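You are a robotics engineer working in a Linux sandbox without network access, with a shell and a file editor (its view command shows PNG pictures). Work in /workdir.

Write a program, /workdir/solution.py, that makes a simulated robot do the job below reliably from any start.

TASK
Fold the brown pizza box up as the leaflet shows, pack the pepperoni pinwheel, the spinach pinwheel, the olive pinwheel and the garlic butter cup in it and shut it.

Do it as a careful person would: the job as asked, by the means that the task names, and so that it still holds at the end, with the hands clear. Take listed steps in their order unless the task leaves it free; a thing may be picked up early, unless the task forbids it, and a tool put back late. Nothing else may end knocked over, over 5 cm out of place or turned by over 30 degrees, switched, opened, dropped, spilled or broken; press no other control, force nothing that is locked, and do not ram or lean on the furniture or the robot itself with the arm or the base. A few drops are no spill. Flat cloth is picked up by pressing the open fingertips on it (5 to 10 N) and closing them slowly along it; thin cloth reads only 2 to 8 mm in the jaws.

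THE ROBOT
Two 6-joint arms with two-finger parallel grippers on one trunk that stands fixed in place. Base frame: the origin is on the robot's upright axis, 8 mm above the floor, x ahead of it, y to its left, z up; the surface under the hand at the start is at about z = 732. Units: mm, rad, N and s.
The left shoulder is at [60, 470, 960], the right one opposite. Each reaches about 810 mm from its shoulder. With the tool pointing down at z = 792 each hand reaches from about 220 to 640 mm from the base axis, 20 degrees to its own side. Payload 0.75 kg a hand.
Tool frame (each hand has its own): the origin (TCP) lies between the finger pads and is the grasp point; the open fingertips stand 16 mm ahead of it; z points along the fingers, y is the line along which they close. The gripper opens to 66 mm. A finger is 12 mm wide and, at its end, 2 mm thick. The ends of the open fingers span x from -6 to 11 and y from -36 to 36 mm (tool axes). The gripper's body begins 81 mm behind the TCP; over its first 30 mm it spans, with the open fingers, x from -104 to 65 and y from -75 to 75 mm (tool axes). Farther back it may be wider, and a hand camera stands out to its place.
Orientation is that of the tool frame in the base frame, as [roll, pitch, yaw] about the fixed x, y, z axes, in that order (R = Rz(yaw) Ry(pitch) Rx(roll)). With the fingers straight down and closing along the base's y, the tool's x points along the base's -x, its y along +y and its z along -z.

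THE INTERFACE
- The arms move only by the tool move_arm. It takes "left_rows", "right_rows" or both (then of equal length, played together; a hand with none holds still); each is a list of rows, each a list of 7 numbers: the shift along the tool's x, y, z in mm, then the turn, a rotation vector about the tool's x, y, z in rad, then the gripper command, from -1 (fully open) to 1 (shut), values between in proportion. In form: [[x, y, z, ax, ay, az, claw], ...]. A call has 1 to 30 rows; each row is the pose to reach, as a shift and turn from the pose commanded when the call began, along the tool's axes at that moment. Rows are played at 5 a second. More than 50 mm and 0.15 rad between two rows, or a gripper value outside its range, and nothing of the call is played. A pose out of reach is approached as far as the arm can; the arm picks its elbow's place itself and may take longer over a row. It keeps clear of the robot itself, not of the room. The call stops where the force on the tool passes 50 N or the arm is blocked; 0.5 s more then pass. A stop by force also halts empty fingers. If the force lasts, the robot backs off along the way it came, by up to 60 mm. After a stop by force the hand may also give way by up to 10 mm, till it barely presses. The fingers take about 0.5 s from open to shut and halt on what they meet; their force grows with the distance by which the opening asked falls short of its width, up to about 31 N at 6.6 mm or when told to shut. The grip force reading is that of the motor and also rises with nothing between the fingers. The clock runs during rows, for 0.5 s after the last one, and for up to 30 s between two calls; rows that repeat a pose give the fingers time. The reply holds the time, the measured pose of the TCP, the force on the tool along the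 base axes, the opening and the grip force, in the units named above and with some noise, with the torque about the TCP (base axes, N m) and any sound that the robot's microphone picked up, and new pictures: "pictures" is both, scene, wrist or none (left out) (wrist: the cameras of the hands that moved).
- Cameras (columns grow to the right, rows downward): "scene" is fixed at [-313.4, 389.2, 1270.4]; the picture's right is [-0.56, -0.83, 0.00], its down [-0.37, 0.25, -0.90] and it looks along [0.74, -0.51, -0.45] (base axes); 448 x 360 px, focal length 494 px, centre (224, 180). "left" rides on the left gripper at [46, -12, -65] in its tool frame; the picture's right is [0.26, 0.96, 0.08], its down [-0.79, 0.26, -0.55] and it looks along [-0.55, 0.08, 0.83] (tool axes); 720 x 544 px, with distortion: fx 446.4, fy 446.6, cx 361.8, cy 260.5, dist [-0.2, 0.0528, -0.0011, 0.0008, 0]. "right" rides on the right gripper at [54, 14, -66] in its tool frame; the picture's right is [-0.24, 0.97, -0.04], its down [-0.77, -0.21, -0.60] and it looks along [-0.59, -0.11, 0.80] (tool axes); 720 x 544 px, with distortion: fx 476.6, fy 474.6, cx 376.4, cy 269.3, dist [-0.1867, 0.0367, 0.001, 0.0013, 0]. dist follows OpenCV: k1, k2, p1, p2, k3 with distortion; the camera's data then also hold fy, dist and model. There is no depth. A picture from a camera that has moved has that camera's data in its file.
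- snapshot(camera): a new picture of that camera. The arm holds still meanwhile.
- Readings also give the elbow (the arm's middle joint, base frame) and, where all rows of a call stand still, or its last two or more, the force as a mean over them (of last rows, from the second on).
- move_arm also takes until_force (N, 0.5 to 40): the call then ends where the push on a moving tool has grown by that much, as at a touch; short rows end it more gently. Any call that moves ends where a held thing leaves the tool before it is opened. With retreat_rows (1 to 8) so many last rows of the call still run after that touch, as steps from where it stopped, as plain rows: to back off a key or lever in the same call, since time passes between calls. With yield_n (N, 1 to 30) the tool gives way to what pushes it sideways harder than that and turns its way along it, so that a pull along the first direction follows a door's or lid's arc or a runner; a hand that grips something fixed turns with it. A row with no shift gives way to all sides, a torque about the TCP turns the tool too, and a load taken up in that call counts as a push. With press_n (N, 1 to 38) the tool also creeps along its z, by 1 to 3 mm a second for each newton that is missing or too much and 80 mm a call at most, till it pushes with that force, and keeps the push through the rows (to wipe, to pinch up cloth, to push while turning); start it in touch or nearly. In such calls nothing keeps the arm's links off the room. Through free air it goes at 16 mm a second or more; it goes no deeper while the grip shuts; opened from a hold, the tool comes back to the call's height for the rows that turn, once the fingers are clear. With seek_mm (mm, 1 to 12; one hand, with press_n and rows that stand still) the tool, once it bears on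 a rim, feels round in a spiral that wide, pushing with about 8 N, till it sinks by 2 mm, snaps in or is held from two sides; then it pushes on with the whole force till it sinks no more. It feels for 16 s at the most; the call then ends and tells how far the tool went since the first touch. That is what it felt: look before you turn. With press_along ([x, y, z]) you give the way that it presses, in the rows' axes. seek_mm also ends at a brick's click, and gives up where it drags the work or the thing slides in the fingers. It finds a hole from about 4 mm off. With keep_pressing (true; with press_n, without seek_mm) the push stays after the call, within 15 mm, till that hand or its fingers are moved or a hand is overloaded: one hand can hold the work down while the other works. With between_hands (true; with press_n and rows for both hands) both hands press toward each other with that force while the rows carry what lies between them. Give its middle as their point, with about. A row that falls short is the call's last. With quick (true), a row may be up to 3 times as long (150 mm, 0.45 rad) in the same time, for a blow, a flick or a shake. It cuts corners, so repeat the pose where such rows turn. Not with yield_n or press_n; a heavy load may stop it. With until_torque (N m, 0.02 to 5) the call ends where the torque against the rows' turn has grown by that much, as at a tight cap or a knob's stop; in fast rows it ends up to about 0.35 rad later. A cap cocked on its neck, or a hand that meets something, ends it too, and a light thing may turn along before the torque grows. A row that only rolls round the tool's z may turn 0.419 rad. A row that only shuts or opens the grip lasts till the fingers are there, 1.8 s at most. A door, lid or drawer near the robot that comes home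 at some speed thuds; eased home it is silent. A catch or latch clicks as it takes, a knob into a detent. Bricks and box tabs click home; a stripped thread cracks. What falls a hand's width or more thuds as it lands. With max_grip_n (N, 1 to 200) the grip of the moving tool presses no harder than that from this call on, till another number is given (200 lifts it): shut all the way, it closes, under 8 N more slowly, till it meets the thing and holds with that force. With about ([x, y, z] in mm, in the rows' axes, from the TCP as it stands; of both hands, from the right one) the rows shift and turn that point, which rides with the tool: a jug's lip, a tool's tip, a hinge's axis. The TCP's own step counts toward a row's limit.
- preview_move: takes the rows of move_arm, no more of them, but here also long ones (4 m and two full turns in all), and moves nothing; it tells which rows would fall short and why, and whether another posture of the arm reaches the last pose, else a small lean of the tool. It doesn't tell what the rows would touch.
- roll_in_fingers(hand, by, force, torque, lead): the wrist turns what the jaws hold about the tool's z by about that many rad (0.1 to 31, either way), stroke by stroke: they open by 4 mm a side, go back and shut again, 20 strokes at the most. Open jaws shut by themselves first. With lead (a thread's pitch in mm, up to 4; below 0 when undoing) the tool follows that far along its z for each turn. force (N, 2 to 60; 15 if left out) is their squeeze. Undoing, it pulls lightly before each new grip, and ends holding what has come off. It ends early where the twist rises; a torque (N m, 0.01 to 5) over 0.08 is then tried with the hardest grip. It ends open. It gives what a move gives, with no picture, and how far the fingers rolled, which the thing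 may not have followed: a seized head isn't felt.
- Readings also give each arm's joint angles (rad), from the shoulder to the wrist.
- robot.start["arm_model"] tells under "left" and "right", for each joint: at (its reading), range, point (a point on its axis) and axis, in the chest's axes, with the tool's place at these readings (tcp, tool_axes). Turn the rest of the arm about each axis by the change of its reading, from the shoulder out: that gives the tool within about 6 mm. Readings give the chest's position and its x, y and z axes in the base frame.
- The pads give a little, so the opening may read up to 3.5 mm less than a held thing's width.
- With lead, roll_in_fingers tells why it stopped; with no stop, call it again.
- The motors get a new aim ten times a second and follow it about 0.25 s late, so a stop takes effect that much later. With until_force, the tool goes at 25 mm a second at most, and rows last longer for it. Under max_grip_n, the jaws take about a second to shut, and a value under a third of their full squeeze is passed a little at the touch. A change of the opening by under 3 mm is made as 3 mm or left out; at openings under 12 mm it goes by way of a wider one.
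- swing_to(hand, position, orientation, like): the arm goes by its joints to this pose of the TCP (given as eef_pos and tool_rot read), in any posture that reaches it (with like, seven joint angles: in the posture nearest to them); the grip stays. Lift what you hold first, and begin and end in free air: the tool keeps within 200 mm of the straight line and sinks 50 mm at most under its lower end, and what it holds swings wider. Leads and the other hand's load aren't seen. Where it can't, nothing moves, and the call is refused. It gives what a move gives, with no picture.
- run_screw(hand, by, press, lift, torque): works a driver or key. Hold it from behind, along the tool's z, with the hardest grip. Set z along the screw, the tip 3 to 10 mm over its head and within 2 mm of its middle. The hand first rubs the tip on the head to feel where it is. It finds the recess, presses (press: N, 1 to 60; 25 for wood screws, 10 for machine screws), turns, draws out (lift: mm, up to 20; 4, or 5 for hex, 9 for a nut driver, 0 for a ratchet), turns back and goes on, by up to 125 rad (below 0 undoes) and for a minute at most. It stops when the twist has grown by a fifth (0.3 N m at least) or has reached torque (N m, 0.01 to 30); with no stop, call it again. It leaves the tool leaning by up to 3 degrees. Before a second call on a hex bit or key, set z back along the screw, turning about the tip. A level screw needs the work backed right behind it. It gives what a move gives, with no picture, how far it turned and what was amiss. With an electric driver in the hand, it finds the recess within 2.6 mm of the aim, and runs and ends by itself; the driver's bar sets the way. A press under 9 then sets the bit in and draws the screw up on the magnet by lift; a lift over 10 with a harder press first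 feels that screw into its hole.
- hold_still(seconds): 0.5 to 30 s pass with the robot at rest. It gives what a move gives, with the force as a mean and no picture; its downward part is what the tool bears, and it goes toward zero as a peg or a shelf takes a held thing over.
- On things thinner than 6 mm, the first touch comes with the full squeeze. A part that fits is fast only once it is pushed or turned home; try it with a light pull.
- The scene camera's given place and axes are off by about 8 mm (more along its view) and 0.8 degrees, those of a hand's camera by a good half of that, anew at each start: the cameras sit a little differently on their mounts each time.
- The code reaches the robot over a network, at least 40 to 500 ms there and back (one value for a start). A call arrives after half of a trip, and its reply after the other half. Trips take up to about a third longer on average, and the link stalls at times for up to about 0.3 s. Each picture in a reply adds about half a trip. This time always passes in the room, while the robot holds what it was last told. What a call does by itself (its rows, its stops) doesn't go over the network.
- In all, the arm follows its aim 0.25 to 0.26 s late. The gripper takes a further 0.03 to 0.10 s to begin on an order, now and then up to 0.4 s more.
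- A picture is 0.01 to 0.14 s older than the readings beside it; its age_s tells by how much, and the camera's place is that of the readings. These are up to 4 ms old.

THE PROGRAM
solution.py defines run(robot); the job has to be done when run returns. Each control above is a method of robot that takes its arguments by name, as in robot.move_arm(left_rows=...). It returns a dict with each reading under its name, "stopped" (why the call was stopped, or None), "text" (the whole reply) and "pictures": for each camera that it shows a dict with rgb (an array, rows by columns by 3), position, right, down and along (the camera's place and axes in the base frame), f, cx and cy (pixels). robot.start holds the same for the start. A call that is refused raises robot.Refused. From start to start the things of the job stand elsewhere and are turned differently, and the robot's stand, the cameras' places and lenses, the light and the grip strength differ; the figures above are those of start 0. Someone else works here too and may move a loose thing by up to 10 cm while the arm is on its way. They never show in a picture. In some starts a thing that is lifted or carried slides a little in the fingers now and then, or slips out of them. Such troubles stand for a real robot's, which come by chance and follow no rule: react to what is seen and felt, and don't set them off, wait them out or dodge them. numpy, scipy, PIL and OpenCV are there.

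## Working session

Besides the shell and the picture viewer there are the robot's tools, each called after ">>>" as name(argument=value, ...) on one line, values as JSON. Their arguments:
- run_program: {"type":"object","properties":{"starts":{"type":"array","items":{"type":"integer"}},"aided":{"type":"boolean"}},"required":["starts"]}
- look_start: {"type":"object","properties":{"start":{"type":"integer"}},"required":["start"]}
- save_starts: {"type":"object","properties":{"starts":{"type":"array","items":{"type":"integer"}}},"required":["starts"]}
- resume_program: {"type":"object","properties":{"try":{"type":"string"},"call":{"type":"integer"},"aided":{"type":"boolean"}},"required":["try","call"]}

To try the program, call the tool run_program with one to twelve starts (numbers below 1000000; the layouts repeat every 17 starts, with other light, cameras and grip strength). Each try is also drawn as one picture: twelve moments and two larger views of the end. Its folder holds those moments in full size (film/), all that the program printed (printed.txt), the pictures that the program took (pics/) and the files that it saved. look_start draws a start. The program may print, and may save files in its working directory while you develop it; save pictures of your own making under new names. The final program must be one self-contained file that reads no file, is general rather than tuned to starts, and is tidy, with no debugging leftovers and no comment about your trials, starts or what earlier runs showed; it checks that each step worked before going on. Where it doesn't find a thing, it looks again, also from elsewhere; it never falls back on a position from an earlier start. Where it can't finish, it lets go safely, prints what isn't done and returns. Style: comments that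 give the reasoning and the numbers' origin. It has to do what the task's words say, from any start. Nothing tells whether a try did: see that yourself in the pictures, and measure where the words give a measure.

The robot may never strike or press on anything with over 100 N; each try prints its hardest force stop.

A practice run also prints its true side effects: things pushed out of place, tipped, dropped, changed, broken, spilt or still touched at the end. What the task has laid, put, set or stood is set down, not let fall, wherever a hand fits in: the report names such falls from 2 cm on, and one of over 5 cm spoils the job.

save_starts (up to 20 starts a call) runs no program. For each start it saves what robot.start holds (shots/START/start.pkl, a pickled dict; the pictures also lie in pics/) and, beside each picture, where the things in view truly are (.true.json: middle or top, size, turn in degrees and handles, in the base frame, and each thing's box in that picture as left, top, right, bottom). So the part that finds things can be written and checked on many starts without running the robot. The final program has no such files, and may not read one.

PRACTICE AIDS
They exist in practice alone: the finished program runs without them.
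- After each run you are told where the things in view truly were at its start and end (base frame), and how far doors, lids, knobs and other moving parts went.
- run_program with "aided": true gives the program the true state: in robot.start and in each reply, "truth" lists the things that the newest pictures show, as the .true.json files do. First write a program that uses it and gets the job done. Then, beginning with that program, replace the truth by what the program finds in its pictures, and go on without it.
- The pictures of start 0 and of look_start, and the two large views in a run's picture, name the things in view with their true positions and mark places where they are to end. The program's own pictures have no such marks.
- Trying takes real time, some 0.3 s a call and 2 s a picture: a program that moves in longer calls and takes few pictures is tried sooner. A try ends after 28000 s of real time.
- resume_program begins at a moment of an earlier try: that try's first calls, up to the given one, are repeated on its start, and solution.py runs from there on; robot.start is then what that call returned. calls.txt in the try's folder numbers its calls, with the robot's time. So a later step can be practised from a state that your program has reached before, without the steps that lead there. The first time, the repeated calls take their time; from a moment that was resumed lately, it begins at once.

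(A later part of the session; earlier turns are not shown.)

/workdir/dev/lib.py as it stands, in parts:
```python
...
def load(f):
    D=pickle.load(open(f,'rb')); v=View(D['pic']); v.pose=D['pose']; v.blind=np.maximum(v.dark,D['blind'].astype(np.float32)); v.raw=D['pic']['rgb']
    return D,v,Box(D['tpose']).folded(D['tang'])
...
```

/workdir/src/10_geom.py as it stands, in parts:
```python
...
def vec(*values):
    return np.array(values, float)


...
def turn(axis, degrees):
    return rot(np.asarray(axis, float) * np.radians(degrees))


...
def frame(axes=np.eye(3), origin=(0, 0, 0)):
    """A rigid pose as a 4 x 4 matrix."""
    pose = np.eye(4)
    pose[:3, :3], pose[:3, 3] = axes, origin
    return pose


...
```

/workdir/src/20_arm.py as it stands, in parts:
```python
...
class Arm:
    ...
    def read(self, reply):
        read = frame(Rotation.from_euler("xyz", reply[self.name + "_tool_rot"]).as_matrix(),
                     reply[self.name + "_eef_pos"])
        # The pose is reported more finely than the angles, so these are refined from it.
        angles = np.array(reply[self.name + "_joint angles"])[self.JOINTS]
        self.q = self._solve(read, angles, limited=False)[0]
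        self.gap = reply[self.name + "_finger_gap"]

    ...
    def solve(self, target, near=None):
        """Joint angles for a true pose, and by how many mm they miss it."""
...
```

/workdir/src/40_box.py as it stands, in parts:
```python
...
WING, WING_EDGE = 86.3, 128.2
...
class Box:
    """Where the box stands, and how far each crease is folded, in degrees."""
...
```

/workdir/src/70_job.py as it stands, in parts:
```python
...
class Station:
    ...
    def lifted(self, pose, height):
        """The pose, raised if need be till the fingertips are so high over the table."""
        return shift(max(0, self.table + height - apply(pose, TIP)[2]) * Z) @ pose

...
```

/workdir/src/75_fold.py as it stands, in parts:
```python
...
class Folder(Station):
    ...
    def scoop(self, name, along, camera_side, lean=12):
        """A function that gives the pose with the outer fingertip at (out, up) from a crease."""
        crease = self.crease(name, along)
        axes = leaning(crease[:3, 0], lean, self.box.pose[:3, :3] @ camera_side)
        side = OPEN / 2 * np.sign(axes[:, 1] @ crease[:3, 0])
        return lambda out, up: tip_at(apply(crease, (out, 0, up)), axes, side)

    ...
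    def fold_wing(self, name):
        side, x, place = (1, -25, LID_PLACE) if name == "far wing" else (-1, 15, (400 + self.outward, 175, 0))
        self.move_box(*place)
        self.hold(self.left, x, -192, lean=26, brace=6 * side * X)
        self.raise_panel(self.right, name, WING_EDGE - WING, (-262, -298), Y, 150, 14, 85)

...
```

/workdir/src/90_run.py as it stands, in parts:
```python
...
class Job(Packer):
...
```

```bash
cd /workdir && cat > /tmp/t1.py <<'E'
import pickle,glob
exec(''.join(open(f).read() for f in sorted(glob.glob('src/*.py'))))
np.set_printoptions(precision=2,suppress=True)
class R: start=pickle.load(open('shots/7/start.pkl','rb'))
j=Job(R()); a=j.right
print(a.limits.T)
for cx in (400,415,438):
  j.box=Box(frame(turn(Z,0),(cx,175,735)))
  p=j.scoop('near wing',-262,Y)(WING_EDGE-WING,0)
  for h in (0,75,105,135):
    pp=j.lifted(p,h); print(cx,h,[ (np.round(a.solve(pp,vec(.7,.4,1.2,0,1.2,r))[0],2),round(a.solve(pp,vec(.7,.4,1.2,0,1.2,r))[1],1)) for r in (0,2,-2)])
E
python3 /tmp/t1.py
```

```text
[[-2.97 -1.74  0.3  -2.97 -1.75 -2.97]
 [ 2.97  1.14  3.03  2.97  2.12  2.97]]
400 0 [(array([ 1.09,  0.62,  1.76, -0.3 ,  0.68,  2.88]), np.float64(0.0)), (array([ 1.09,  0.62,  1.76, -0.3 ,  0.68,  2.88]), np.float64(0.0)), (array([ 1.09,  0.62,  1.77, -0.3 ,  0.68, -2.97]), np.float64(85.4))]
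400 75 [(array([ 1.09,  0.47,  1.75, -0.25,  0.84,  2.82]), np.float64(0.0)), (array([ 1.09,  0.47,  1.75, -0.25,  0.84,  2.82]), np.float64(0.0)), (array([ 1.09,  0.47,  1.75, -0.25,  0.84, -2.97]), np.float64(98.3))]
400 105 [(array([ 1.09,  0.42,  1.72, -0.23,  0.92,  2.79]), np.float64(0.0)), (array([ 1.09,  0.42,  1.72, -0.23,  0.92,  2.79]), np.float64(0.0)), (array([ 1.09,  0.42,  1.72, -0.23,  0.92, -2.97]), np.float64(103.2))]
400 135 [(array([ 1.09,  0.37,  1.69, -0.22,  1.  ,  2.77]), np.float64(0.0)), (array([ 1.09,  0.37,  1.69, -0.22,  1.  ,  2.77]), np.float64(0.0)), (array([ 1.09,  0.37,  1.69, -0.22,  1.  , -2.97]), np.float64(107.8))]
415 0 [(array([ 1.06,  0.63,  1.73, -0.29,  0.69,  2.84]), np.float64(0.0)), (array([ 1.06,  0.63,  1.73, -0.29,  0.69,  2.84]), np.float64(0.0)), (array([ 1.06,  0.63,  1.73, -0.29,  0.69, -2.97]), np.float64(93.4))]
415 75 [(array([ 1.06,  0.49,  1.71, -0.24,  0.85,  2.78]), np.float64(0.0)), (array([ 1.06,  0.49,  1.71, -0.24,  0.85,  2.78]), np.float64(0.0)), (array([ 1.06,  0.49,  1.71, -0.24,  0.85, -2.97]), np.float64(105.6))]
415 105 [(array([ 1.06,  0.44,  1.69, -0.23,  0.93,  2.76]), np.float64(0.0)), (array([ 1.06,  0.44,  1.69, -0.23,  0.93,  2.76]), np.float64(0.0)), (array([ 1.06,  0.43,  1.69, -0.23,  0.93, -2.97]), np.float64(110.4))]
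415 135 [(array([ 1.06,  0.39,  1.65, -0.22,  1.01,  2.73]), np.float64(0.0)), (array([ 1.06,  0.39,  1.65, -0.22,  1.01,  2.73]), np.float64(0.0)), (array([ 1.06,  0.39,  1.65, -0.22,  1.01, -2.97]), np.float64(114.8))]
438 0 [(array([ 1.01,  0.66,  1.67, -0.27,  0.71,  2.78]), np.float64(0.0)), (array([ 1.01,  0.66,  1.67, -0.27,  0.71,  2.78]), np.float64(0.0)), (array([ 1.01,  0.66,  1.67, -0.27,  0.71, -2.97]), np.float64(105.3))]
438 75 [(array([ 1.01,  0.52,  1.66, -0.23,  0.87,  2.73]), np.float64(0.0)), (array([ 1.01,  0.52,  1.66, -0.23,  0.87,  2.73]), np.float64(0.0)), (array([ 1.01,  0.52,  1.66, -0.23,  0.87, -2.97]), np.float64(116.5))]
438 105 [(array([ 1.01,  0.47,  1.63, -0.22,  0.94,  2.7 ]), np.float64(0.0)), (array([ 1.01,  0.47,  1.63, -0.22,  0.94,  2.7 ]), np.float64(0.0)), (array([ 1.01,  0.47,  1.63, -0.22,  0.94, -2.97]), np.float64(121.0))]
438 135 [(array([ 1.01,  0.42,  1.6 , -0.21,  1.02,  2.68]), np.float64(0.0)), (array([ 1.01,  0.42,  1.6 , -0.21,  1.02,  2.68]), np.float64(0.0)), (array([ 1.01,  0.42,  1.6 , -0.21,  1.02, -2.97]), np.float64(125.1))]
```

```bash
cd /workdir && sed -i 's/(-1, 15, (400 + self.outward, 175, 0))/(-1, 15, (378 + self.outward, 170, 8))/' src/75_fold.py && ./mk all && ./mock 2>&1 | sed -n '/^back/,$p' | cut -c1-160
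```

```text
back
fwing
   prise_up:1058 prise_up:21 {'leaf': 4.0} l:lid
   prise_up:1061 prise_up:21 {'leaf': 4.0} l:lid r:fW
nwing
   prise_up:1058 prise_up:21 {'roll': 2.87} l:lid
   prise_up:1061 prise_up:21 {'roll': 2.87} l:lid r:nW
   prise_up:1062 prise_up:21 {'wrist': 0.23, 'roll': 2.85} l:lid r:nW
   prise_up:1066 prise_up:21 {'wrist': 0.23} l:lid r:nW
   bend:1089 raise_panel:1114 {'hands': 23.01} l:lid r:nW
   bend:1094 raise_panel:1114 {'hands': 23.01} l:lid
   bend:1098 raise_panel:1114 {'hands': 23.01} l:lid
flap
   bend:1089 raise_panel:1114 {'hands': 22.46} l:lid r:flap
   bend:1094 raise_panel:1114 {'hands': 22.46} l:lid
   bend:1098 raise_panel:1114 {'hands': 22.46} l:lid
open
   slide:1007 move_box:1025 {'box': 11.88} l:fFE l:front l:inner l:top r:flap r:lid
pack
shut
seconds 1151.6
```

```bash
cd /workdir && ./mock 38 2>&1 | grep -E "FAILED|seconds|elbow|roll|wrist" | cut -c1-160
```

```text
   carry:1416 bring:1447 {'wrist': 0.22}
   carry:1425 bring:1447 {'wrist': 0.22}
   view_from:909 survey_blank:919 {'wrist': 0.19}
   survey_blank:916 survey_blank:18 {'wrist': 0.17}
roll
   roll_over:1193 <module>:51 {'hands': 24.77}
seconds 1152.8
```

>>> run_program(starts=[102,109,116], aided=true)

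```text
start 102: the program ran to its end; ended at 785 s after 313 calls; force stops 0; side effects: none; picture: runs/046_start102/film.png
truly, at the start (base frame, mm): brown pizza box middle [339.0, -142.0, 733.0], turned 172.0 degrees; pepperoni pinwheel middle [563.0, 156.0, 742.0], turned 90.0 degrees; brown pizza box inside top [338.0, -144.0, 735.0], turned 172.0 degrees; garlic butter cup middle [390.0, 123.0, 743.0], turned -80.0 degrees; brown pizza box front wall middle [356.0, -21.0, 733.0], turned to -0.0 degrees (shut 90.0, open 0.0); brown pizza box inner wall middle [364.0, 36.0, 733.0], turned to 0.0 degrees (shut 90.0, open 0.0); brown pizza box wall top middle [360.0, 8.0, 733.0], turned to -0.0 degrees (shut 90.0, open 0.0); brown pizza box left side middle [455.0, -158.0, 733.0], turned to 0.0 degrees (shut 90.0, open 0.0); brown pizza box back wall middle [321.0, -263.0, 733.0], turned to -0.0 degrees (shut 90.0, open 0.0); brown pizza box left front ear middle [472.0, -37.0, 733.0], turned to -0.0 degrees (shut 90.0, open 0.0); brown pizza box left back ear middle [437.0, -279.0, 733.0], turned to 0.0 degrees (shut 90.0, open 0.0); brown pizza box lid middle [305.0, -379.0, 733.0], turned to 0.0 degrees (shut 90.0, open 0.0); brown pizza box right lid wing middle [198.0, -367.0, 733.0], turned to 0.0 degrees (shut 90.0, open 0.0); brown pizza box left lid wing middle [411.0, -397.0, 733.0], turned to 0.0 degrees (shut 90.0, open 0.0); pizza box leaflet middle [743.0, -100.0, 864.0], turned -84.0 degrees
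truly, at the end (base frame, mm): brown pizza box middle [395.0, -2.0, 733.0], turned -178.0 degrees; pepperoni pinwheel middle [491.0, 393.0, 742.0], turned 112.0 degrees; brown pizza box inside top [395.0, -3.0, 735.0], turned -178.0 degrees; spinach pinwheel middle [569.0, 397.0, 742.0], turned 63.0 degrees; olive pinwheel middle [570.0, 480.0, 742.0], turned 83.0 degrees; garlic butter cup middle [405.0, 395.0, 743.0], turned -46.0 degrees; brown pizza box lid flap middle [407.0, -353.0, 733.0], turned to -0.0 degrees (shut 90.0, open 0.0); brown pizza box right lid wing middle [296.0, -248.0, 733.0], turned to 0.0 degrees (shut 90.0, open 0.0); brown pizza box lid middle [403.0, -241.0, 733.0], turned to 0.0 degrees (shut 90.0, open 0.0); brown pizza box inner wall middle [388.0, 178.0, 733.0], turned to -0.0 degrees (shut 90.0, open 0.0); brown pizza box wall top middle [389.0, 149.0, 733.0], turned to -0.0 degrees (shut 90.0, open 0.0); brown pizza box left lid wing middle [510.0, -240.0, 733.0], turned to 0.0 degrees (shut 90.0, open 0.0); brown pizza box right back ear middle [290.0, -124.0, 757.0], turned to -28.2 degrees (shut 90.0, open 0.0); brown pizza box right front ear middle [281.0, 113.0, 756.0], turned to -29.0 degrees (shut 90.0, open 0.0); brown pizza box front wall middle [390.0, 121.0, 733.0], turned to 0.0 degrees (shut 90.0, open 0.0); brown pizza box back wall middle [399.0, -124.0, 733.0], turned to 0.0 degrees (shut 90.0, open 0.0)
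truly, parts that move: brown pizza box front wall turns from 90 (shut) to 0 (open) degrees: -0 at the start, -0 to 0.1 on the way, 0 at the end; brown pizza box inner wall turns from 90 (shut) to 0 (open) degrees: 0 at the start, -0.1 to 0 on the way, -0 at the end; brown pizza box wall top turns from 90 (shut) to 0 (open) degrees: -0 at the start, -0.1 to -0 on the way, -0 at the end; brown pizza box left side turns from 90 (shut) to 0 (open) degrees: 0 at the start, 0 to 142.6 on the way, 78.5 at the end; brown pizza box back wall turns from 90 (shut) to 0 (open) degrees: -0 at the start, -0 to -0 on the way, 0 at the end; brown pizza box left front ear turns from 90 (shut) to 0 (open) degrees: -0 at the start, -17.8 to 139.1 on the way, 82.1 at the end; brown pizza box left back ear turns from 90 (shut) to 0 (open) degrees: 0 at the start, -17.8 to 0 on the way, -5.5 at the end; brown pizza box lid turns from 90 (shut) to 0 (open) degrees: 0 at the start, 0 to 0.1 on the way, 0 at the end

start 109: the program ran to its end; ended at 856 s after 420 calls; force stops 0; side effects: none; picture: runs/046_start109/film.png
truly, at the start (base frame, mm): brown pizza box middle [450.0, -235.0, 743.0], turned 176.0 degrees; pepperoni pinwheel middle [432.0, 153.0, 752.0], turned 10.0 degrees; brown pizza box inside top [450.0, -237.0, 745.0], turned 176.0 degrees; spinach pinwheel middle [550.0, 144.0, 752.0], turned 178.0 degrees; olive pinwheel middle [624.0, 138.0, 752.0], turned 91.0 degrees; garlic butter cup middle [331.0, 94.0, 752.0], turned -84.0 degrees; brown pizza box right front ear middle [342.0, -105.0, 743.0], turned to -0.0 degrees (shut 90.0, open 0.0); brown pizza box inner wall middle [463.0, -56.0, 743.0], turned to 0.0 degrees (shut 90.0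, open 0.0); brown pizza box right side middle [333.0, -227.0, 743.0], turned to 0.0 degrees (shut 90.0, open 0.0); brown pizza box wall top middle [461.0, -85.0, 743.0], turned to -0.0 degrees (shut 90.0, open 0.0); brown pizza box front wall middle [459.0, -113.0, 743.0], turned to -0.0 degrees (shut 90.0, open 0.0); brown pizza box right back ear middle [325.0, -348.0, 743.0], turned to 0.0 degrees (shut 90.0, open 0.0); brown pizza box back wall middle [441.0, -357.0, 743.0], turned to -0.0 degrees (shut 90.0, open 0.0); brown pizza box left front ear middle [576.0, -122.0, 743.0], turned to -0.0 degrees (shut 90.0, open 0.0); brown pizza box left side middle [567.0, -244.0, 743.0], turned to 0.0 degrees (shut 90.0, open 0.0)
truly, at the end (base frame, mm): brown pizza box middle [397.0, 7.0, 743.0], turned 179.0 degrees; pepperoni pinwheel middle [574.0, 397.0, 752.0], turned 42.0 degrees; brown pizza box inside top [397.0, 5.0, 745.0], turned 179.0 degrees; spinach pinwheel middle [492.0, 397.0, 752.0], turned -157.0 degrees; olive pinwheel middle [412.0, 399.0, 752.0], turned 140.0 degrees; garlic butter cup middle [572.0, 479.0, 752.0], turned -30.0 degrees; brown pizza box lid flap middle [390.0, -345.0, 743.0], turned to 0.0 degrees (shut 90.0, open 0.0); brown pizza box lid middle [392.0, -232.0, 743.0], turned to 0.0 degrees (shut 90.0, open 0.0); brown pizza box right lid wing middle [285.0, -234.0, 743.0], turned to 0.0 degrees (shut 90.0, open 0.0); brown pizza box inner wall middle [401.0, 186.0, 744.0], turned to -0.0 degrees (shut 90.0, open 0.0); brown pizza box left lid wing middle [499.0, -238.0, 744.0], turned to 0.0 degrees (shut 90.0, open 0.0); brown pizza box wall top middle [400.0, 158.0, 744.0], turned to -0.1 degrees (shut 90.0, open 0.0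); brown pizza box right front ear middle [289.0, 124.0, 769.0], turned to -41.4 degrees (shut 90.0, open 0.0); brown pizza box front wall middle [400.0, 129.0, 744.0], turned to 0.1 degrees (shut 90.0, open 0.0); brown pizza box right back ear middle [285.0, -105.0, 769.0], turned to -42.2 degrees (shut 90.0, open 0.0); brown pizza box back wall middle [395.0, -115.0, 743.0], turned to -0.0 degrees (shut 90.0, open 0.0)
truly, parts that move: brown pizza box right front ear turns from 90 (shut) to 0 (open) degrees: -0 at the start, -72.4 to -0 on the way, -41.4 at the end; brown pizza box inner wall turns from 90 (shut) to 0 (open) degrees: 0 at the start, -0.1 to 0 on the way, -0 at the end; brown pizza box right side turns from 90 (shut) to 0 (open) degrees: 0 at the start, 0 to 159.5 on the way, 91.3 at the end; brown pizza box wall top turns from 90 (shut) to 0 (open) degrees: -0 at the start, -0.1 to -0 on the way, -0.1 at the end; brown pizza box front wall turns from 90 (shut) to 0 (open) degrees: -0 at the start, -0 to 0.1 on the way, 0.1 at the end; brown pizza box right back ear turns from 90 (shut) to 0 (open) degrees: 0 at the start, -74.2 to 0 on the way, -42.2 at the end; brown pizza box back wall turns from 90 (shut) to 0 (open) degrees: -0 at the start, -0 to -0 on the way, -0 at the end; brown pizza box left front ear turns from 90 (shut) to 0 (open) degrees: -0 at the start, -9.7 to 135.4 on the way, 79.9 at the end

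start 116: the program ran to its end; ended at 578 s after 231 calls; force stops 0; side effects: side order is still touched; picture: runs/046_start116/film.png
truly, at the start (base frame, mm): brown pizza box middle [431.0, -347.0, 746.0], turned -179.0 degrees; pepperoni pinwheel middle [553.0, -27.0, 754.0], turned 121.0 degrees; brown pizza box inside top [431.0, -349.0, 747.0], turned -179.0 degrees; spinach pinwheel middle [377.0, -7.0, 754.0], turned 100.0 degrees; olive pinwheel middle [568.0, -145.0, 754.0], turned -20.0 degrees; garlic butter cup middle [299.0, -93.0, 756.0], turned 71.0 degrees; brown pizza box back wall middle [433.0, -469.0, 746.0], turned to -0.0 degrees (shut 90.0, open 0.0); brown pizza box right back ear middle [316.0, -471.0, 746.0], turned to 0.0 degrees (shut 90.0, open 0.0); brown pizza box right side middle [314.0, -349.0, 746.0], turned to 0.0 degrees (shut 90.0, open 0.0); brown pizza box left back ear middle [550.0, -466.0, 746.0], turned to 0.0 degrees (shut 90.0, open 0.0); brown pizza box lid middle [436.0, -586.0, 746.0], turned to 0.0 degrees (shut 90.0, open 0.0); pizza box leaflet middle [677.0, -409.0, 877.0], turned -87.0 degrees; brown pizza box left side middle [548.0, -344.0, 746.0], turned to 0.0 degrees (shut 90.0, open 0.0); brown pizza box right lid wing middle [329.0, -592.0, 746.0], turned to 0.0 degrees (shut 90.0, open 0.0); brown pizza box front wall middle [428.0, -225.0, 746.0], turned to -0.0 degrees (shut 90.0, open 0.0); brown pizza box left lid wing middle [543.0, -587.0, 746.0], turned to 0.0 degrees (shut 90.0, open 0.0)
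truly, at the end (base frame, mm): brown pizza box middle [427.0, 18.0, 746.0], turned 170.0 degrees; brown pizza box inside top [427.0, 16.0, 747.0], turned 170.0 degrees; brown pizza box right side middle [313.0, 38.0, 754.0], turned to 17.5 degrees (shut 90.0, open 0.0); brown pizza box left side middle [520.0, 1.0, 771.0], turned to 83.5 degrees (shut 90.0, open 0.0); brown pizza box right front ear middle [334.0, 158.0, 754.0], turned to 0.0 degrees (shut 90.0, open 0.0); brown pizza box back wall middle [406.0, -103.0, 746.0], turned to 0.0 degrees (shut 90.0, open 0.0); brown pizza box left back ear middle [499.0, -118.0, 771.0], turned to 0.0 degrees (shut 90.0, open 0.0); brown pizza box front wall middle [448.0, 138.0, 746.0], turned to 0.0 degrees (shut 90.0, open 0.0); brown pizza box right back ear middle [292.0, -82.0, 754.0], turned to 0.1 degrees (shut 90.0, open 0.0); brown pizza box wall top middle [453.0, 167.0, 746.0], turned to -0.1 degrees (shut 90.0, open 0.0); brown pizza box inner wall middle [458.0, 195.0, 746.0], turned to -0.0 degrees (shut 90.0, open 0.0); brown pizza box lid middle [386.0, -218.0, 746.0], turned to -0.0 degrees (shut 90.0, open 0.0); brown pizza box left lid wing middle [491.0, -240.0, 746.0], turned to 0.0 degrees (shut 90.0, open 0.0); brown pizza box right lid wing middle [280.0, -203.0, 746.0], turned to 0.0 degrees (shut 90.0, open 0.0); brown pizza box lid flap middle [366.0, -329.0, 746.0], turned to -0.0 degrees (shut 90.0, open 0.0)
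truly, parts that move: brown pizza box back wall turns from 90 (shut) to 0 (open) degrees: -0 at the start, -0 to -0 on the way, 0 at the end; brown pizza box right back ear turns from 90 (shut) to 0 (open) degrees: 0 at the start, 0 to 0.1 on the way, 0.1 at the end; brown pizza box right side turns from 90 (shut) to 0 (open) degrees: 0 at the start, 0 to 38.9 on the way, 17.5 at the end; brown pizza box left back ear turns from 90 (shut) to 0 (open) degrees: 0 at the start, -14 to 0 on the way, 0 at the end; brown pizza box lid turns from 90 (shut) to 0 (open) degrees: 0 at the start, 0 to 0 on the way, -0 at the end; brown pizza box left side turns from 90 (shut) to 0 (open) degrees: 0 at the start, 0 to 141.3 on the way, 83.5 at the end; brown pizza box right lid wing turns from 90 (shut) to 0 (open) degrees: 0 at the start, 0 to 0 on the way, 0 at the end; brown pizza box front wall turns from 90 (shut) to 0 (open) degrees: -0 at the start, -0 to 0.2 on the way, 0 at the end
```

```bash
cd /workdir && ./pr '^(STEP|TROUBLE|CRASH|SURVEY)|\] L |Error|Failed' 220
```

```text
== runs/046_start102
STEP begin call 0
SURVEY True [336.6 -140.1 734.9] [-1.8 2. 1.9] [35.5 15.3 -14.8 -89.6 -7.8 73.6] [-18.1 2.8 -5. 38.7 26.4 34.1]
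STEP clear call 31
STEP centre call 80
[84] L move_box:1023 n107 0.70 e[0. -5. 0.5]
[90] L move_box:1026 n120 0.81 e[-1.8 -1.3 0.6]
SURVEY True [373.4 104. 733.9] [0.2 1.6 0.9] [34.6 16.5 -15.1 -88.4 -9. 74.4] [-19.6 3.6 -5. 38.6 26.3 32.4]
STEP fside call 122
[126] L hold:981 n61 1.00 e[0. 1.3 0.1]
[129] L prise_up:1046 n76 1.00 e[1. -2. -0.2]
[136] L raise_panel:1118 n52 1.00 e[2. -2.5 0. ] fS:21/21
[153] L raise_panel:1118 n181 0.90 e[0.7 -1.6 -0.5] fS:86/85 fFE:0/-6 fBE:0/-6
STEP nside call 155
[159] L move_box:1023 n90 0.77 e[0.5 1.8 0.5] fFE:0/-6 fBE:0/-6
[164] L move_box:1026 n102 0.73 e[1.1 2.1 0.6] fFE:0/-6 fBE:0/-6
[167] L hold:981 n87 0.97 e[1.8 2. 0.1] fFE:0/-6 fBE:0/-6
[171] L prise_up:1046 n69 1.00 e[0.6 -2.5 0.1] fFE:0/-6 fBE:0/-6
[178] L raise_panel:1118 n62 1.00 e[0.3 -3.1 0.1] fFE:0/-6 fBE:0/-6 nS:2/1
[180] L prise_up:1046 n70 1.00 e[0.2 -2.6 0. ] fFE:0/-6 fBE:0/-6
[187] L raise_panel:1118 n61 0.93 e[0.3 -2.6 -0. ] fFE:0/-6 fBE:0/-6 nS:17/16
[204 516s] L FAIL raise_panel:1118<raise_side:1125 | 415 20 733 yaw -9 fS=85 fFE=-6 fBE=-6 nS=86 nFE=-10 nBE=-10
[206] L look:946 n224 0.91 e[2. 0.7 0.2] fFE:0/-6 fBE:0/-6 nS:72/86 nFE:0/-10 nBE:0/-10
[223 554s] L FAIL raise_panel:1118<raise_side:1125 | 414 21 733 yaw -10 fS=84 fFE=-6 fBE=-6 nS=88 nFE=-14 nBE=-14
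[225] L look:946 n219 0.89 e[2. 0.4 0.1] fFE:0/-6 fBE:0/-6 nS:72/88 nFE:0/-14 nBE:0/-14
[242] L raise_panel:1118 n169 0.81 e[-2.7 -1.8 -1.1] fFE:0/-6 fBE:0/-6 nS:95/91 nFE:0/-28 nBE:0/-28
STEP fears call 244
[248] L move_box:1023 n94 0.74 e[0.4 -3.3 0.5] fFE:0/-6 fBE:0/-6 nFE:0/-28
[253] L move_box:1026 n100 0.74 e[1.1 1.2 0.6] fFE:0/-6 nFE:0/-28
[257 630s] L FAIL hold:981<fold_ears:1147 | 394 -2 733 yaw 2 fS=84 fFE=-6 fBE?-6 nS=91 nFE=-28 nBE=-28
[261] L look:946 n557 0.84 e[1.8 -2.1 0. ] fFE:0/-6 nFE:0/-28 nBE:0/-28
[275] L fold_ear:1138 n59 0.86 e[1.1 -0.8 0.2] fFE:84/82 fBE:0/-6 nFE:0/-28 nBE:0/-28
[286 704s] L FAIL fold_ear:1138<fold_ears:1150 | 394 -2 733 yaw 2 fS=78 fFE=82 fBE=-6 nS=82 nFE=-29 nBE=-28
[288 712s] L FAIL look:946<fold_ear:1138 | 394 -2 733 yaw 2 fS=78 fFE=82 fBE=-6 nS=82 nFE=-29 nBE=-28
[290 716s] L FAIL look:946<fold_ear:1138 | 394 -2 733 yaw 2 fS=78 fFE=82 fBE=-6 nS=82 nFE=-29 nBE=-28
[292 723s] L FAIL look:946<fold_ear:1138 | 394 -2 733 yaw 2 fS=78 fFE=82 fBE=-6 nS=82 nFE=-29 nBE=-28
TROUBLE 293 the box cannot be made out [('attempt', 1515), ('<lambda>', 1499), ('fold_ears', 1150), ('fold_ear', 1138), ('look', 946)]
[304 754s] L FAIL attempt:1518<run:1626 | 394 -2 733 yaw 2 fS?78 fFE=82 fBE?-6 nS=82 nFE=-29 nBE=-28
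[308 764s] L FAIL attempt:1518<run:1626 | 395 -2 733 yaw 2 fS?78 fFE=82 fBE?-6 nS=82 nFE=-29 nBE=-28
[312 778s] L FAIL attempt:1518<run:1626 | 394 -2 733 yaw 2 fS?78 fFE=82 fBE?-6 nS=82 nFE=-29 nBE=-28
CRASH Traceback (most recent call last):
 raise Failed("the box cannot be made out")
<run_path>.Failed: the box cannot be made out
 raise Failed("the box cannot be made out")
<run_path>.Failed: the box cannot be made out
== runs/046_start109
STEP begin call 0
SURVEY True [448.3 -234.1 745.2] [-1.6 1.5 2.2] [-17. -1.6 -4.6 50.4 14.8 -18.2] [-9.1 7.7 -13.3 37.7 18.5 1.7]
STEP clear call 31
STEP centre call 81
[83] L move_box:1023 n47 1.00 e[3.3 -1.6 -0.3]
[87] L move_box:1026 n43 1.00 e[2.8 -1.8 -0.2]
[90] L move_box:1023 n140 1.00 e[2. -1.3 -0. ]
[96] L move_box:1026 n149 0.99 e[2. -0.6 -0.2]
SURVEY True [374.1 106.3 746.9] [-1.1 -0.1 3.1] [-16.3 -1.3 -8. 49.2 15.3 -21.9] [-12. -5.6 -4.5 36.9 16.5 2.5]
STEP fside call 128
[132] L hold:981 n74 0.62 e[1.3 1. -0.1]
[135] L prise_up:1046 n72 0.90 e[2.7 -2.1 0.1]
[142] L raise_panel:1118 n76 1.00 e[2.9 -2.1 0.3] fS:19/20
[162] L raise_panel:1118 n196 0.85 e[1.5 -1.3 -0.2] fS:83/83
STEP nside call 164
[168] L move_box:1023 n114 1.00 e[0.7 -0.4 0. ]
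[174] L move_box:1026 n128 1.00 e[1.2 -0.4 0. ]
[177] L hold:981 n109 1.00 e[2. 0. 0.]
[181] L prise_up:1046 n69 1.00 e[1.1 -2. 0.2]
[188] L raise_panel:1118 n58 0.96 e[1. -1.5 0.3] nS:16/16
[208 442s] L FAIL raise_panel:1118<raise_side:1125 | 446 20 743 yaw -9 fS=83 nS=86 nFE=-9 nBE=-9
[210] L look:946 n211 0.91 e[-0.3 -0.8 -0.1] nS:72/86 nFE:0/-9 nBE:0/-9
[230 477s] L FAIL raise_panel:1118<raise_side:1125 | 444 21 743 yaw -9 fS=83 nS=88 nFE=-16 nBE=-16
[232] L look:946 n207 0.88 e[0.7 -0.4 -0.2] nS:72/88 nFE:0/-16 nBE:0/-16
[252 512s] L FAIL raise_panel:1118<raise_side:1125 | 443 22 743 yaw -9 fS=83 nS=91 nFE=-27 nBE=-27
[254] L look:946 n208 0.89 e[1. -0.5 -0.2] nS:72/91 nFE:0/-27 nBE:0/-27
[274 547s] L FAIL raise_panel:1118<raise_side:1125 | 443 22 743 yaw -9 fS=83 nS=92 nFE=-31 nBE=-31
[276] L look:946 n209 0.90 e[0. -0.5 -0.1] nS:72/92 nFE:0/-31 nBE:0/-31
[296 583s] L FAIL raise_panel:1118<raise_side:1125 | 442 23 743 yaw -9 fS=83 nS=94 nFE=-38 nBE=-38
[298] L look:946 n208 0.90 e[0.8 -0.4 -0.1] nS:72/94 nFE:0/-38 nBE:0/-38
[318 618s] L FAIL raise_panel:1118<raise_side:1125 | 442 23 743 yaw -9 fS=83 nS=95 nFE=-41 nBE=-42
[320] L look:946 n211 0.89 e[0.1 -0.7 -0.1] nS:72/95 nFE:0/-41 nBE:0/-42
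TROUBLE 321 the near side does not stand up [('attempt', 1515), ('<lambda>', 1498), ('raise_side', 1125), ('raise_panel', 1119)]
[332] L attempt:1518 n525 0.93 e[0.2 -0.8 -0.2] nS:90/95 nFE:0/-41 nBE:0/-42
[336] L move_box:1023 n117 1.00 e[1. -0.5 0. ] nS:90/95 nFE:0/-41 nBE:0/-42
[341] L move_box:1026 n126 1.00 e[1.2 -0.4 0. ] nS:90/95 nFE:0/-41 nBE:0/-42
[344] L hold:981 n105 1.00 e[0.2 0.3 -0.1] nFE:0/-41 nBE:0/-42
STEP fears call 347
[351] L move_box:1023 n115 1.00 e[1.3 -0.4 0. ] nFE:0/-41 nBE:0/-42
[356] L move_box:1026 n130 1.00 e[1. -0.6 0.1] nFE:0/-41
[360 716s] L FAIL hold:981<fold_ears:1147 | 396 5 744 yaw -1 fS=82 nS=95 nFE=-41 nBE=-42
[364] L look:946 n478 0.91 e[-0.4 -0.6 -0.2] nFE:0/-41 nBE:0/-42
[380] L fold_ear:1138 n57 0.86 e[1. -1.1 -0.3] fFE:82/80 nFE:0/-41 nBE:0/-42
[393 784s] L FAIL fold_ear:1138<fold_ears:1150 | 397 6 743 yaw -1 fS=77 fFE=80 nS=91 nFE=-41 nBE=-42
[395 790s] L FAIL look:946<fold_ear:1138 | 397 7 743 yaw -1 fS=77 fFE=80 nS=91 nFE=-41 nBE=-42
[397 794s] L FAIL look:946<fold_ear:1138 | 397 7 743 yaw -1 fS=77 fFE=80 nS=91 nFE=-41 nBE=-42
[399 800s] L FAIL look:946<fold_ear:1138 | 397 7 743 yaw -1 fS=77 fFE=80 nS=91 nFE=-41 nBE=-42
TROUBLE 400 the box cannot be made out [('attempt', 1515), ('<lambda>', 1499), ('fold_ears', 1150), ('fold_ear', 1138), ('look', 946)]
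[411 828s] L FAIL attempt:1518<run:1626 | 397 6 743 yaw -1 fS?77 fFE=80 nS=91 nFE=-41 nBE=-42
[415 836s] L FAIL attempt:1518<run:1626 | 397 7 743 yaw -1 fS=77 fFE=80 nS=91 nFE=-41 nBE=-42
[419 850s] L FAIL attempt:1518<run:1626 | 397 6 743 yaw -1 fS?77 fFE=80 nS=91 nFE=-41 nBE=-42
CRASH Traceback (most recent call last):
 raise Failed("the box cannot be made out")
<run_path>.Failed: the box cannot be made out
 raise Failed("the box cannot be made out")
<run_path>.Failed: the box cannot be made out
== runs/046_start116
STEP begin call 0
SURVEY True [430.2 -344.6 746.9] [-0.6 2.1 0.9] [8. 6.6 -5.9 -23.2 1.1 10.3] [16.8 7.3 -6.9 -20. -3.5 -4.4]
STEP clear call 30
STEP centre call 97
[99] L move_box:1023 n49 0.94 e[3.8 0.8 -0.3]
[103] L move_box:1026 n45 0.95 e[3. 0.1 -0.1]
[105] L move_box:1023 n47 0.98 e[3.3 0.4 -0.2]
[109] L move_box:1026 n45 0.99 e[2.4 -0. -0.1]
[112] L move_box:1023 n110 0.98 e[0.9 -0.1 0.1]
[118] L move_box:1026 n125 0.95 e[2.2 -0.9 -0.4]
SURVEY True [377.4 104.1 748.3] [1.9 -0.7 2.4] [6.5 8.5 -10.8 -24.2 0.6 3.6] [8. -7.1 2.5 -17.3 -11.4 -8.7]
STEP fside call 150
[154 388s] L FAIL hold:981<raise_side:1124 | 375 105 746 yaw -0 
[158] L look:946 n370 0.84 e[-0.8 -1.1 -0.2]
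[163] L prise_up:1046 n66 0.94 e[0.5 -3.4 -0.3]
[170] L raise_panel:1118 n67 0.99 e[2.9 -4. -0. ] fS:24/22
[189] L raise_panel:1118 n171 0.88 e[2.9 -1.4 0. ] fS:87/84
STEP nside call 191
[195] L move_box:1023 n92 0.80 e[0.6 -2. 0. ]
[200] L move_box:1026 n88 0.88 e[1.5 2.5 0.1]
[203] L move_box:1023 n92 0.79 e[0.2 -1.8 0.1]
[208] L move_box:1026 n107 0.85 e[0.5 -1.6 -0. ]
[211] L hold:981 n101 0.99 e[0.8 3. 0.3]
[215] L prise_up:1046 n65 0.88 e[-0.6 -2.9 0.2]
[222] L raise_panel:1118 n62 0.87 e[-0.6 -3. 0.3] nS:3/1
[224] L prise_up:1046 n66 0.88 e[-0.7 -3.2 0.2]
[231 578s] L FAIL raise_panel:1118<raise_side:1125 | 427 18 746 yaw -10 fS=84 nS=18
CRASH Traceback (most recent call last):
ValueError: need at least one array to concatenate
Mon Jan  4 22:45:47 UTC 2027
```

```bash
cd /workdir && cat dev/lib.py && cat sheet && ls runs/046_start102 | head -80 | tr '\n' ' '
```

```text
import glob,pickle,json,time,sys,warnings
warnings.simplefilter('ignore')
exec(''.join(open(f).read() for f in sorted(glob.glob('/workdir/src/[1-6]*.py'))+['/workdir/dev/dbg.py']))
def load(f):
    D=pickle.load(open(f,'rb')); v=View(D['pic']); v.pose=D['pose']; v.blind=np.maximum(v.dark,D['blind'].astype(np.float32)); v.raw=D['pic']['rgb']
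    return D,v,Box(D['tpose']).folded(D['tang'])
def err(b,t):
    d=inverse(t.pose)@b.pose; return np.r_[d[:2,3],np.degrees(rotvec(d[:3,:3])[2])]
def draw(v,b,txt=''):
    im=v.raw[...,::-1].copy(); o=Outline(v,b)
    for P,c in ((o.points,(0,255,0)),(o.dashed,(255,0,255))):
        for p in v.project(P): cv2.circle(im,tuple(int(x) for x in p),3,c,-1)
    im[v.blind>0]//=2; cv2.putText(im,txt,(5,25),0,.9,(0,255,255),2); return im
def sheet(I,c=4,w=400):
    I=[cv2.resize(i,(w,w*3//4),interpolation=cv2.INTER_AREA) for i in I]; I+=[I[0]*0]*(-len(I)%c); cv2.imwrite('/workdir/v/sheet.png',np.vstack([np.hstack(I[i:i+c]) for i in range(0,len(I),c)]))
def survey(d):
    D=pickle.load(open(d+'/survey.pkl','rb')); V=[]
    for p,pose,bl,n in D['views']:
        v=View(p); v.pose=pose; v.blind=np.maximum(v.dark,bl.astype(np.float32)); v.raw=p['rgb']; V.append(v)
    F={k:(apply(D['E'],t['centre']),t['size']) for k,t in D['T'].items() if 'pinw' in k or 'cup' in k}
    return Box(D['box']),V,F
#!/usr/bin/env python3
"""./sheet cols width files... -> v/sheet.png (files: png/jpg or v*.pkl; name@x0,y0,x1,y1 crops)"""
import sys,pickle,cv2,numpy as np
c,w=int(sys.argv[1]),int(sys.argv[2]); I=[]
for f in sys.argv[3:]:
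    f,_,cr=f.partition('@')
    im=pickle.load(open(f,'rb'))['pic']['rgb'][...,::-1] if f.endswith('pkl') else cv2.imread(f)
    if cr: a=list(map(int,cr.split(','))); im=im[a[1]:a[3],a[0]:a[2]]
    im=cv2.resize(im,(w,w*3//4),interpolation=cv2.INTER_AREA); cv2.putText(im,f.split('/')[-1][:14],(3,12),0,.4,(0,255,255)); I.append(im)
I+=[I[0]*0]*(-len(I)%c); cv2.imwrite('/workdir/v/sheet.png',np.vstack([np.hstack(I[i:i+c]) for i in range(0,len(I),c)]))
after_begin.pkl after_centre.pkl after_clear.pkl after_fside.pkl after_nside.pkl calls.txt film film.png pics printed.txt solution.py w0031_food.pkl w0035_food.pkl w0042_food.pkl w0045_food.pkl w0052_food.pkl w0055_food.pkl w0062_food.pkl w0065_food.pkl w0067_food.pkl w0070_food.pkl w0077_food.pkl w0084_box.pkl w0090_box.pkl w0126_box.pkl w0129_box.pkl w0136_box.pkl w0153_box.pkl w0159_box.pkl w0164_box.pkl w0167_box.pkl w0171_box.pkl w0178_box.pkl w0180_box.pkl w0187_box.pkl w0204_box.pkl w0206_box.pkl w0223_box.pkl w0225_box.pkl w0242_box.pkl w0248_box.pkl w0253_box.pkl w0257_box.pkl w0261_box.pkl w0275_box.pkl w0286_box.pkl w0288_box.pkl w0290_box.pkl w0292_box.pkl w0304_box.pkl w0308_box.pkl w0312_box.pkl 
```

```bash
cd /workdir && sed 's/  */ /g; s/\[ /[/g' runs/046_start102/printed.txt | sed -n '/^STEP fside/,/^\[205/p' | grep -v -E "away|over:|move_box" | cut -c1-175
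```

```text
STEP fside call 122
[124 324s] P hold:980 r[-26. -11. 74.] d[-1.1 1.3 0.9] F[-0. 1. 1.] g66/0.0 | 373 103 733 yaw 1 
[126] L hold:981 n61 1.00 e[0. 1.3 0.1]
[127 329s] P hold:984 r[-26. -13. 3.] d[-0.6 -0.7 -1.4] F[-8. -6. 22.] g66/0.0 | 373 104 733 yaw 1 
[128 334s] P prise_up:1045 l[109. 44. 73.] d[-0.6 -0.7 -0. ] F[2. -2. 3.] g66/0.0 | 374 104 733 yaw 1 
[129] L prise_up:1046 n76 1.00 e[1. -2. -0.2]
[130 338s] P prise_up:1058 l[117. 60. 0.] d[-1. 1.8 -3.6] F[3. -1. 12.] g65/0.0 | 374 104 733 yaw 1 
[131 342s] P prise_up:1061 l[109. 62. 7.] d[-1.7 4.2 -0.6] F[20. -1. -4.] g66/0.1 | 373 104 733 yaw 1 fS=7
[132 349s] P prise_up:1062 l[109. 52. 9.] d[-0.6 4.8 -2.2] F[5. 9. 0.] g66/0.3 | 373 104 733 yaw 1 fS=6
[133 354s] P prise_up:1066 l[97. 51. 39.] d[-0.3 4.4 -2.5] F[18. -2. -2.] g66/0.2 | 373 104 733 yaw 1 fS=43
[135 360s] P raise_panel:1111 l[121. 47. 44.] d[-1.7 -0.4 1.7] F[-10. 5. 1.] g66/0.1 | 373 104 733 yaw 1 fS=21
[136] L raise_panel:1118 n52 1.00 e[2. -2.5 0. ] fS:21/21
[138 368s] P bend:1089 l[29. 82. 34.] d[2.2 -0.1 4.2] F[7. -3. 5.] g66/0.2 | 373 104 733 yaw 1 fS=136 fFE=-2 fBE=-2
[139 370s] P bend:1094 l[28. 82. 33.] d[1.8 -0.1 3.8] F[6. -0. 4.] g66/0.1 | 373 104 733 yaw 1 fS=136 fFE=-3 fBE=-3
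[140 371s] P bend:1094 l[28. 82. 33.] d[1.5 -0.1 3.4] F[5. 0. 3.] g66/0.4 | 373 104 733 yaw 1 fS=137 fFE=-5 fBE=-5
[141 372s] P bend:1094 l[27. 82. 33.] d[0.7 -0.1 2.9] F[11. -3. 4.] g66/0.4 | 373 104 733 yaw 1 fS=138 fFE=-7 fBE=-7
[142 373s] P bend:1094 l[25. 82. 31.] d[-1.1 0. 1.4] F[7. 2. 5.] g66/0.4 | 373 104 733 yaw 1 fS=141 fFE=-13 fBE=-13
[143 375s] P bend:1094 l[25. 82. 31.] d[-1.5 0.1 1. ] F[10. -0. 6.] g66/0.2 | 373 104 733 yaw 1 fS=142 fFE=-16 fBE=-16
[144 376s] P bend:1094 l[25. 82. 31.] d[-1.5 0.1 0.9] F[11. -0. 6.] g66/0.3 | 373 104 733 yaw 1 fS=142 fFE=-16 fBE=-16
[145 377s] P bend:1094 l[25. 82. 31.] d[-1.6 0.1 0.9] F[11. -1. 5.] g66/0.7 | 373 104 733 yaw 1 fS=142 fFE=-17 fBE=-17
[146 379s] P bend:1094 l[25. 82. 31.] d[-1.6 0.1 0.9] F[12. -3. 5.] g66/0.0 | 373 104 733 yaw 2 fS=142 fFE=-17 fBE=-17
[147 380s] P bend:1094 l[25. 82. 30.] d[-1.7 0.1 0.8] F[9. -2. 6.] g66/0.4 | 373 104 733 yaw 2 fS=142 fFE=-17 fBE=-17
[148 381s] P bend:1094 l[25. 82. 30.] d[-1.8 0.1 0.7] F[6. -0. 6.] g66/0.3 | 373 104 733 yaw 2 fS=142 fFE=-17 fBE=-17
[149 382s] P bend:1094 l[25. 82. 30.] d[-1.8 0.2 0.7] F[11. -2. 4.] g66/0.3 | 373 104 733 yaw 2 fS=143 fFE=-18 fBE=-18
[150 385s] P bend:1098 l[79. 83. 74.] d[0.2 1.2 0.1] F[-1. 1. -4.] g66/0.1 | 373 104 733 yaw 2 fS=85 fFE=-6 fBE=-6
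[152 387s] P raise_panel:1116 l[35. 106. 104.] d[0.8 -0.6 0.8] F[8. -4. -1.] g66/0.1 | 373 104 733 yaw 2 fS=85 fFE=-6 fBE=-6
[153] L raise_panel:1118 n181 0.90 e[0.7 -1.6 -0.5] fS:86/85 fFE:0/-6 fBE:0/-6
[155 390s] DONE fside | 373 104 733 yaw 1 fS=85 fFE=-6 fBE?-6
STEP nside call 155
[160 403s] P slide:995 l[13. 185. 13.] d[-2.3 1.6 -2.6] F[-2. 0. 5.] g65/0.0 r[14. -351. 1.] d[-1.2 -2.6 -2.2] F[2. -0. 10.] g66/0.1 | 374 104 733 yaw 1 fS=85 fFE=-6 fBE=-6
[161 410s] P slide:1007 l[81. 84. 13.] d[0. 0.1 -2.9] F[-7. 9. 2.] g66/0.0 r[-6. -424. 1.] d[-4.4 -3.1 -1.9] F[4. -1. -3.] g66/0.1 | 411 22 733 yaw -8 fS=85 fFE=-6 fBE=-6
[162 412s] P slide:1009 l[15. 185. 97.] d[0.1 1.4 1.3] F[-1. -0. -4.] g66/0.2 r[15. -349. 85.] d[0.5 -0.7 1.8] F[0. 1. -4.] g66/0.1 | 410 21 733 yaw -8 fS=85 fFE=-6 fBE=-6
[165 419s] P hold:980 r[14. -15. 75.] d[-1.1 -2.7 1. ] F[1. -1. 3.] g66/0.1 | 410 21 733 yaw -8 fS=85 fFE=-6 fBE=-6
[167] L hold:981 n87 0.97 e[1.8 2. 0.1] fFE:0/-6 fBE:0/-6
[168 424s] P hold:984 r[14. -13. 2.] d[-1.2 -0.7 -1.7] F[4. -5. 22.] g66/0.0 | 410 22 733 yaw -8 fS=85 fFE=-6 fBE=-6
[170 433s] P prise_up:1045 l[-109. 45. 76.] d[-0. -0. 2.] F[2. -2. 2.] g66/0.1 | 410 22 733 yaw -8 fS=85 fFE=-6 fBE=-6
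[171] L prise_up:1046 n69 1.00 e[0.6 -2.5 0.1] fFE:0/-6 fBE:0/-6
[172 438s] P prise_up:1058 l[-118. 61. 2.] d[0.6 3.7 -1.5] F[-2. 2. 14.] g66/0.0 | 409 22 733 yaw -8 fS=85 fFE=-6 fBE=-6
[173 442s] P prise_up:1061 l[-108. 61. 6.] d[2.8 2.9 -1.5] F[-12. 6. -5.] g66/0.1 | 411 22 733 yaw -8 fS=85 fFE=-6 fBE=-6 nS=2
[174 449s] P prise_up:1062 l[-91. 48. 23.] d[17.9 1.1 11.3] F[5. -5. -4.] g66/0.1 | 411 22 733 yaw -8 fS=85 fFE=-6 fBE=-6 nS=1
[175 454s] P prise_up:1066 l[-89. 51. 44.] d[7.6 4.1 1.7] F[-2. 2. -5.] g66/0.1 | 411 22 733 yaw -8 fS=85 fFE=-6 fBE=-6 nS=1
[177 459s] P raise_panel:1111 l[-121. 47. 42.] d[1.7 -0.1 0.4] F[4. -5. -2.] g66/0.1 | 411 22 733 yaw -8 fS=85 fFE=-6 fBE=-6 nS=1
[178] L raise_panel:1118 n62 1.00 e[0.3 -3.1 0.1] fFE:0/-6 fBE:0/-6 nS:2/1
[179 463s] P prise_up:1045 l[-109. 45. 73.] d[-0.1 -0.1 -0. ] F[-3. 6. 1.] g66/0.0 | 411 22 733 yaw -8 fS=85 fFE=-6 fBE=-6 nS=1
[180] L prise_up:1046 n70 1.00 e[0.2 -2.6 0. ] fFE:0/-6 fBE:0/-6
[181 467s] P prise_up:1058 l[-119. 58. 3.] d[-0.8 0.2 -1.2] F[-1. -0. 14.] g66/0.1 | 411 22 733 yaw -8 fS=85 fFE=-6 fBE=-6 nS=1
[182 471s] P prise_up:1061 l[-106. 60. 7.] d[5. 2. -0.3] F[-13. 3. -7.] g66/0.4 | 414 21 733 yaw -9 fS=85 fFE=-6 fBE=-6 nS=6
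[183 478s] P prise_up:1062 l[-104. 50. 12.] d[5.6 2.6 0.2] F[-7. -1. -5.] g66/0.4 | 415 20 733 yaw -9 fS=85 fFE=-6 fBE=-6 nS=8
[184 483s] P prise_up:1066 l[-95. 51. 37.] d[1.5 3.5 -5.2] F[-3. -2. -10.] g66/0.0 | 415 20 733 yaw -9 fS=85 fFE=-6 fBE=-6 nS=36
[186 488s] P raise_panel:1111 l[-122. 47. 43.] d[1.3 -0.3 1.3] F[4. -5. -3.] g66/0.1 | 415 20 733 yaw -9 fS=85 fFE=-6 fBE=-6 nS=16
[187] L raise_panel:1118 n61 0.93 e[0.3 -2.6 -0. ] fFE:0/-6 fBE:0/-6 nS:17/16
[189 497s] P bend:1089 l[-25. 84. 33.] d[1.6 1.5 3.5] F[-9. 9. 13.] g66/0.1 | 415 20 733 yaw -10 fS=85 fFE=-6 fBE=-6 nS=140 nFE=-9 nBE=-9
[190 498s] P bend:1094 l[-24. 83. 32.] d[2.3 1.3 2.6] F[-7. 7. 11.] g66/0.0 | 415 20 733 yaw -10 fS=85 fFE=-6 fBE=-6 nS=142 nFE=-15 nBE=-15
[191 500s] P bend:1094 l[-24. 83. 32.] d[2.7 1.4 2.2] F[-7. 7. 11.] g66/0.1 | 415 20 733 yaw -10 fS=85 fFE=-6 fBE=-6 nS=143 nFE=-17 nBE=-17
[192 501s] P bend:1094 l[-24. 84. 32.] d[2.6 1.6 1.9] F[-7. 6. 10.] g66/0.1 | 415 20 733 yaw -10 fS=85 fFE=-6 fBE=-6 nS=143 nFE=-19 nBE=-19
[193 502s] P bend:1094 l[-24. 84. 32.] d[2.6 1.6 1.9] F[-5. 6. 10.] g66/0.1 | 415 20 733 yaw -10 fS=85 fFE=-6 fBE=-6 nS=143 nFE=-19 nBE=-19
[194 504s] P bend:1094 l[-23. 83. 31.] d[3.3 1.5 1.2] F[-8. 7. 12.] g66/0.0 | 415 20 733 yaw -10 fS=85 fFE=-6 fBE=-6 nS=144 nFE=-21 nBE=-21
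[195 505s] P bend:1094 l[-23. 84. 31.] d[3.3 1.5 1.1] F[-5. 3. 10.] g66/0.1 | 415 20 733 yaw -10 fS=85 fFE=-6 fBE=-6 nS=144 nFE=-23 nBE=-23
[196 506s] P bend:1094 l[-23. 84. 31.] d[3.4 1.5 1.1] F[-5. 4. 8.] g66/0.2 | 415 20 733 yaw -10 fS=85 fFE=-6 fBE=-6 nS=144 nFE=-23 nBE=-23
[197 508s] P bend:1094 l[-23. 84. 31.] d[3.4 1.5 1.1] F[-5. 4. 9.] g66/0.0 | 415 20 733 yaw -10 fS=85 fFE=-6 fBE=-6 nS=144 nFE=-23 nBE=-23
[198 509s] P bend:1094 l[-23. 84. 31.] d[3.3 1.6 1.1] F[-6. 6. 8.] g66/0.0 | 415 20 733 yaw -10 fS=85 fFE=-6 fBE=-6 nS=144 nFE=-23 nBE=-23
[199 510s] P bend:1094 l[-23. 84. 31.] d[3.1 1.7 1.3] F[-6. 6. 7.] g66/0.1 | 415 20 733 yaw -10 fS=85 fFE=-6 fBE=-6 nS=144 nFE=-23 nBE=-23
[200 511s] P bend:1094 l[-23. 84. 31.] d[3. 1.6 1.4] F[-5. 6. 7.] g66/0.1 | 415 20 733 yaw -10 fS=85 fFE=-6 fBE=-6 nS=144 nFE=-22 nBE=-22
[201 514s] P bend:1098 l[-77. 80. 77.] d[1.9 -2.4 3.4] F[1. -2. -3.] g66/0.2 | 415 20 733 yaw -10 fS=85 fFE=-6 fBE=-6 nS=86 nFE=-10 nBE=-10
[203 516s] P raise_panel:1116 l[-38. 107. 105.] d[-0.1 0.6 1.8] F[-1. 0. -4.] g66/0.1 | 415 20 733 yaw -9 fS=85 fFE=-6 fBE=-6 nS=86 nFE=-10 nBE=-10
[204 516s] L FAIL raise_panel:1118<raise_side:1125 | 415 20 733 yaw -9 fS=85 fFE=-6 fBE=-6 nS=86 nFE=-10 nBE=-10
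[205 523s] P view_from:909 l[-170. 128. 266.] d[0.5 -0.8 0.3] F[4. -4. 1.] g66/0.1 | 414 20 733 yaw -10 fS=85 fFE=-6 fBE=-6 nS=86 nFE=-10 nBE=-10
```

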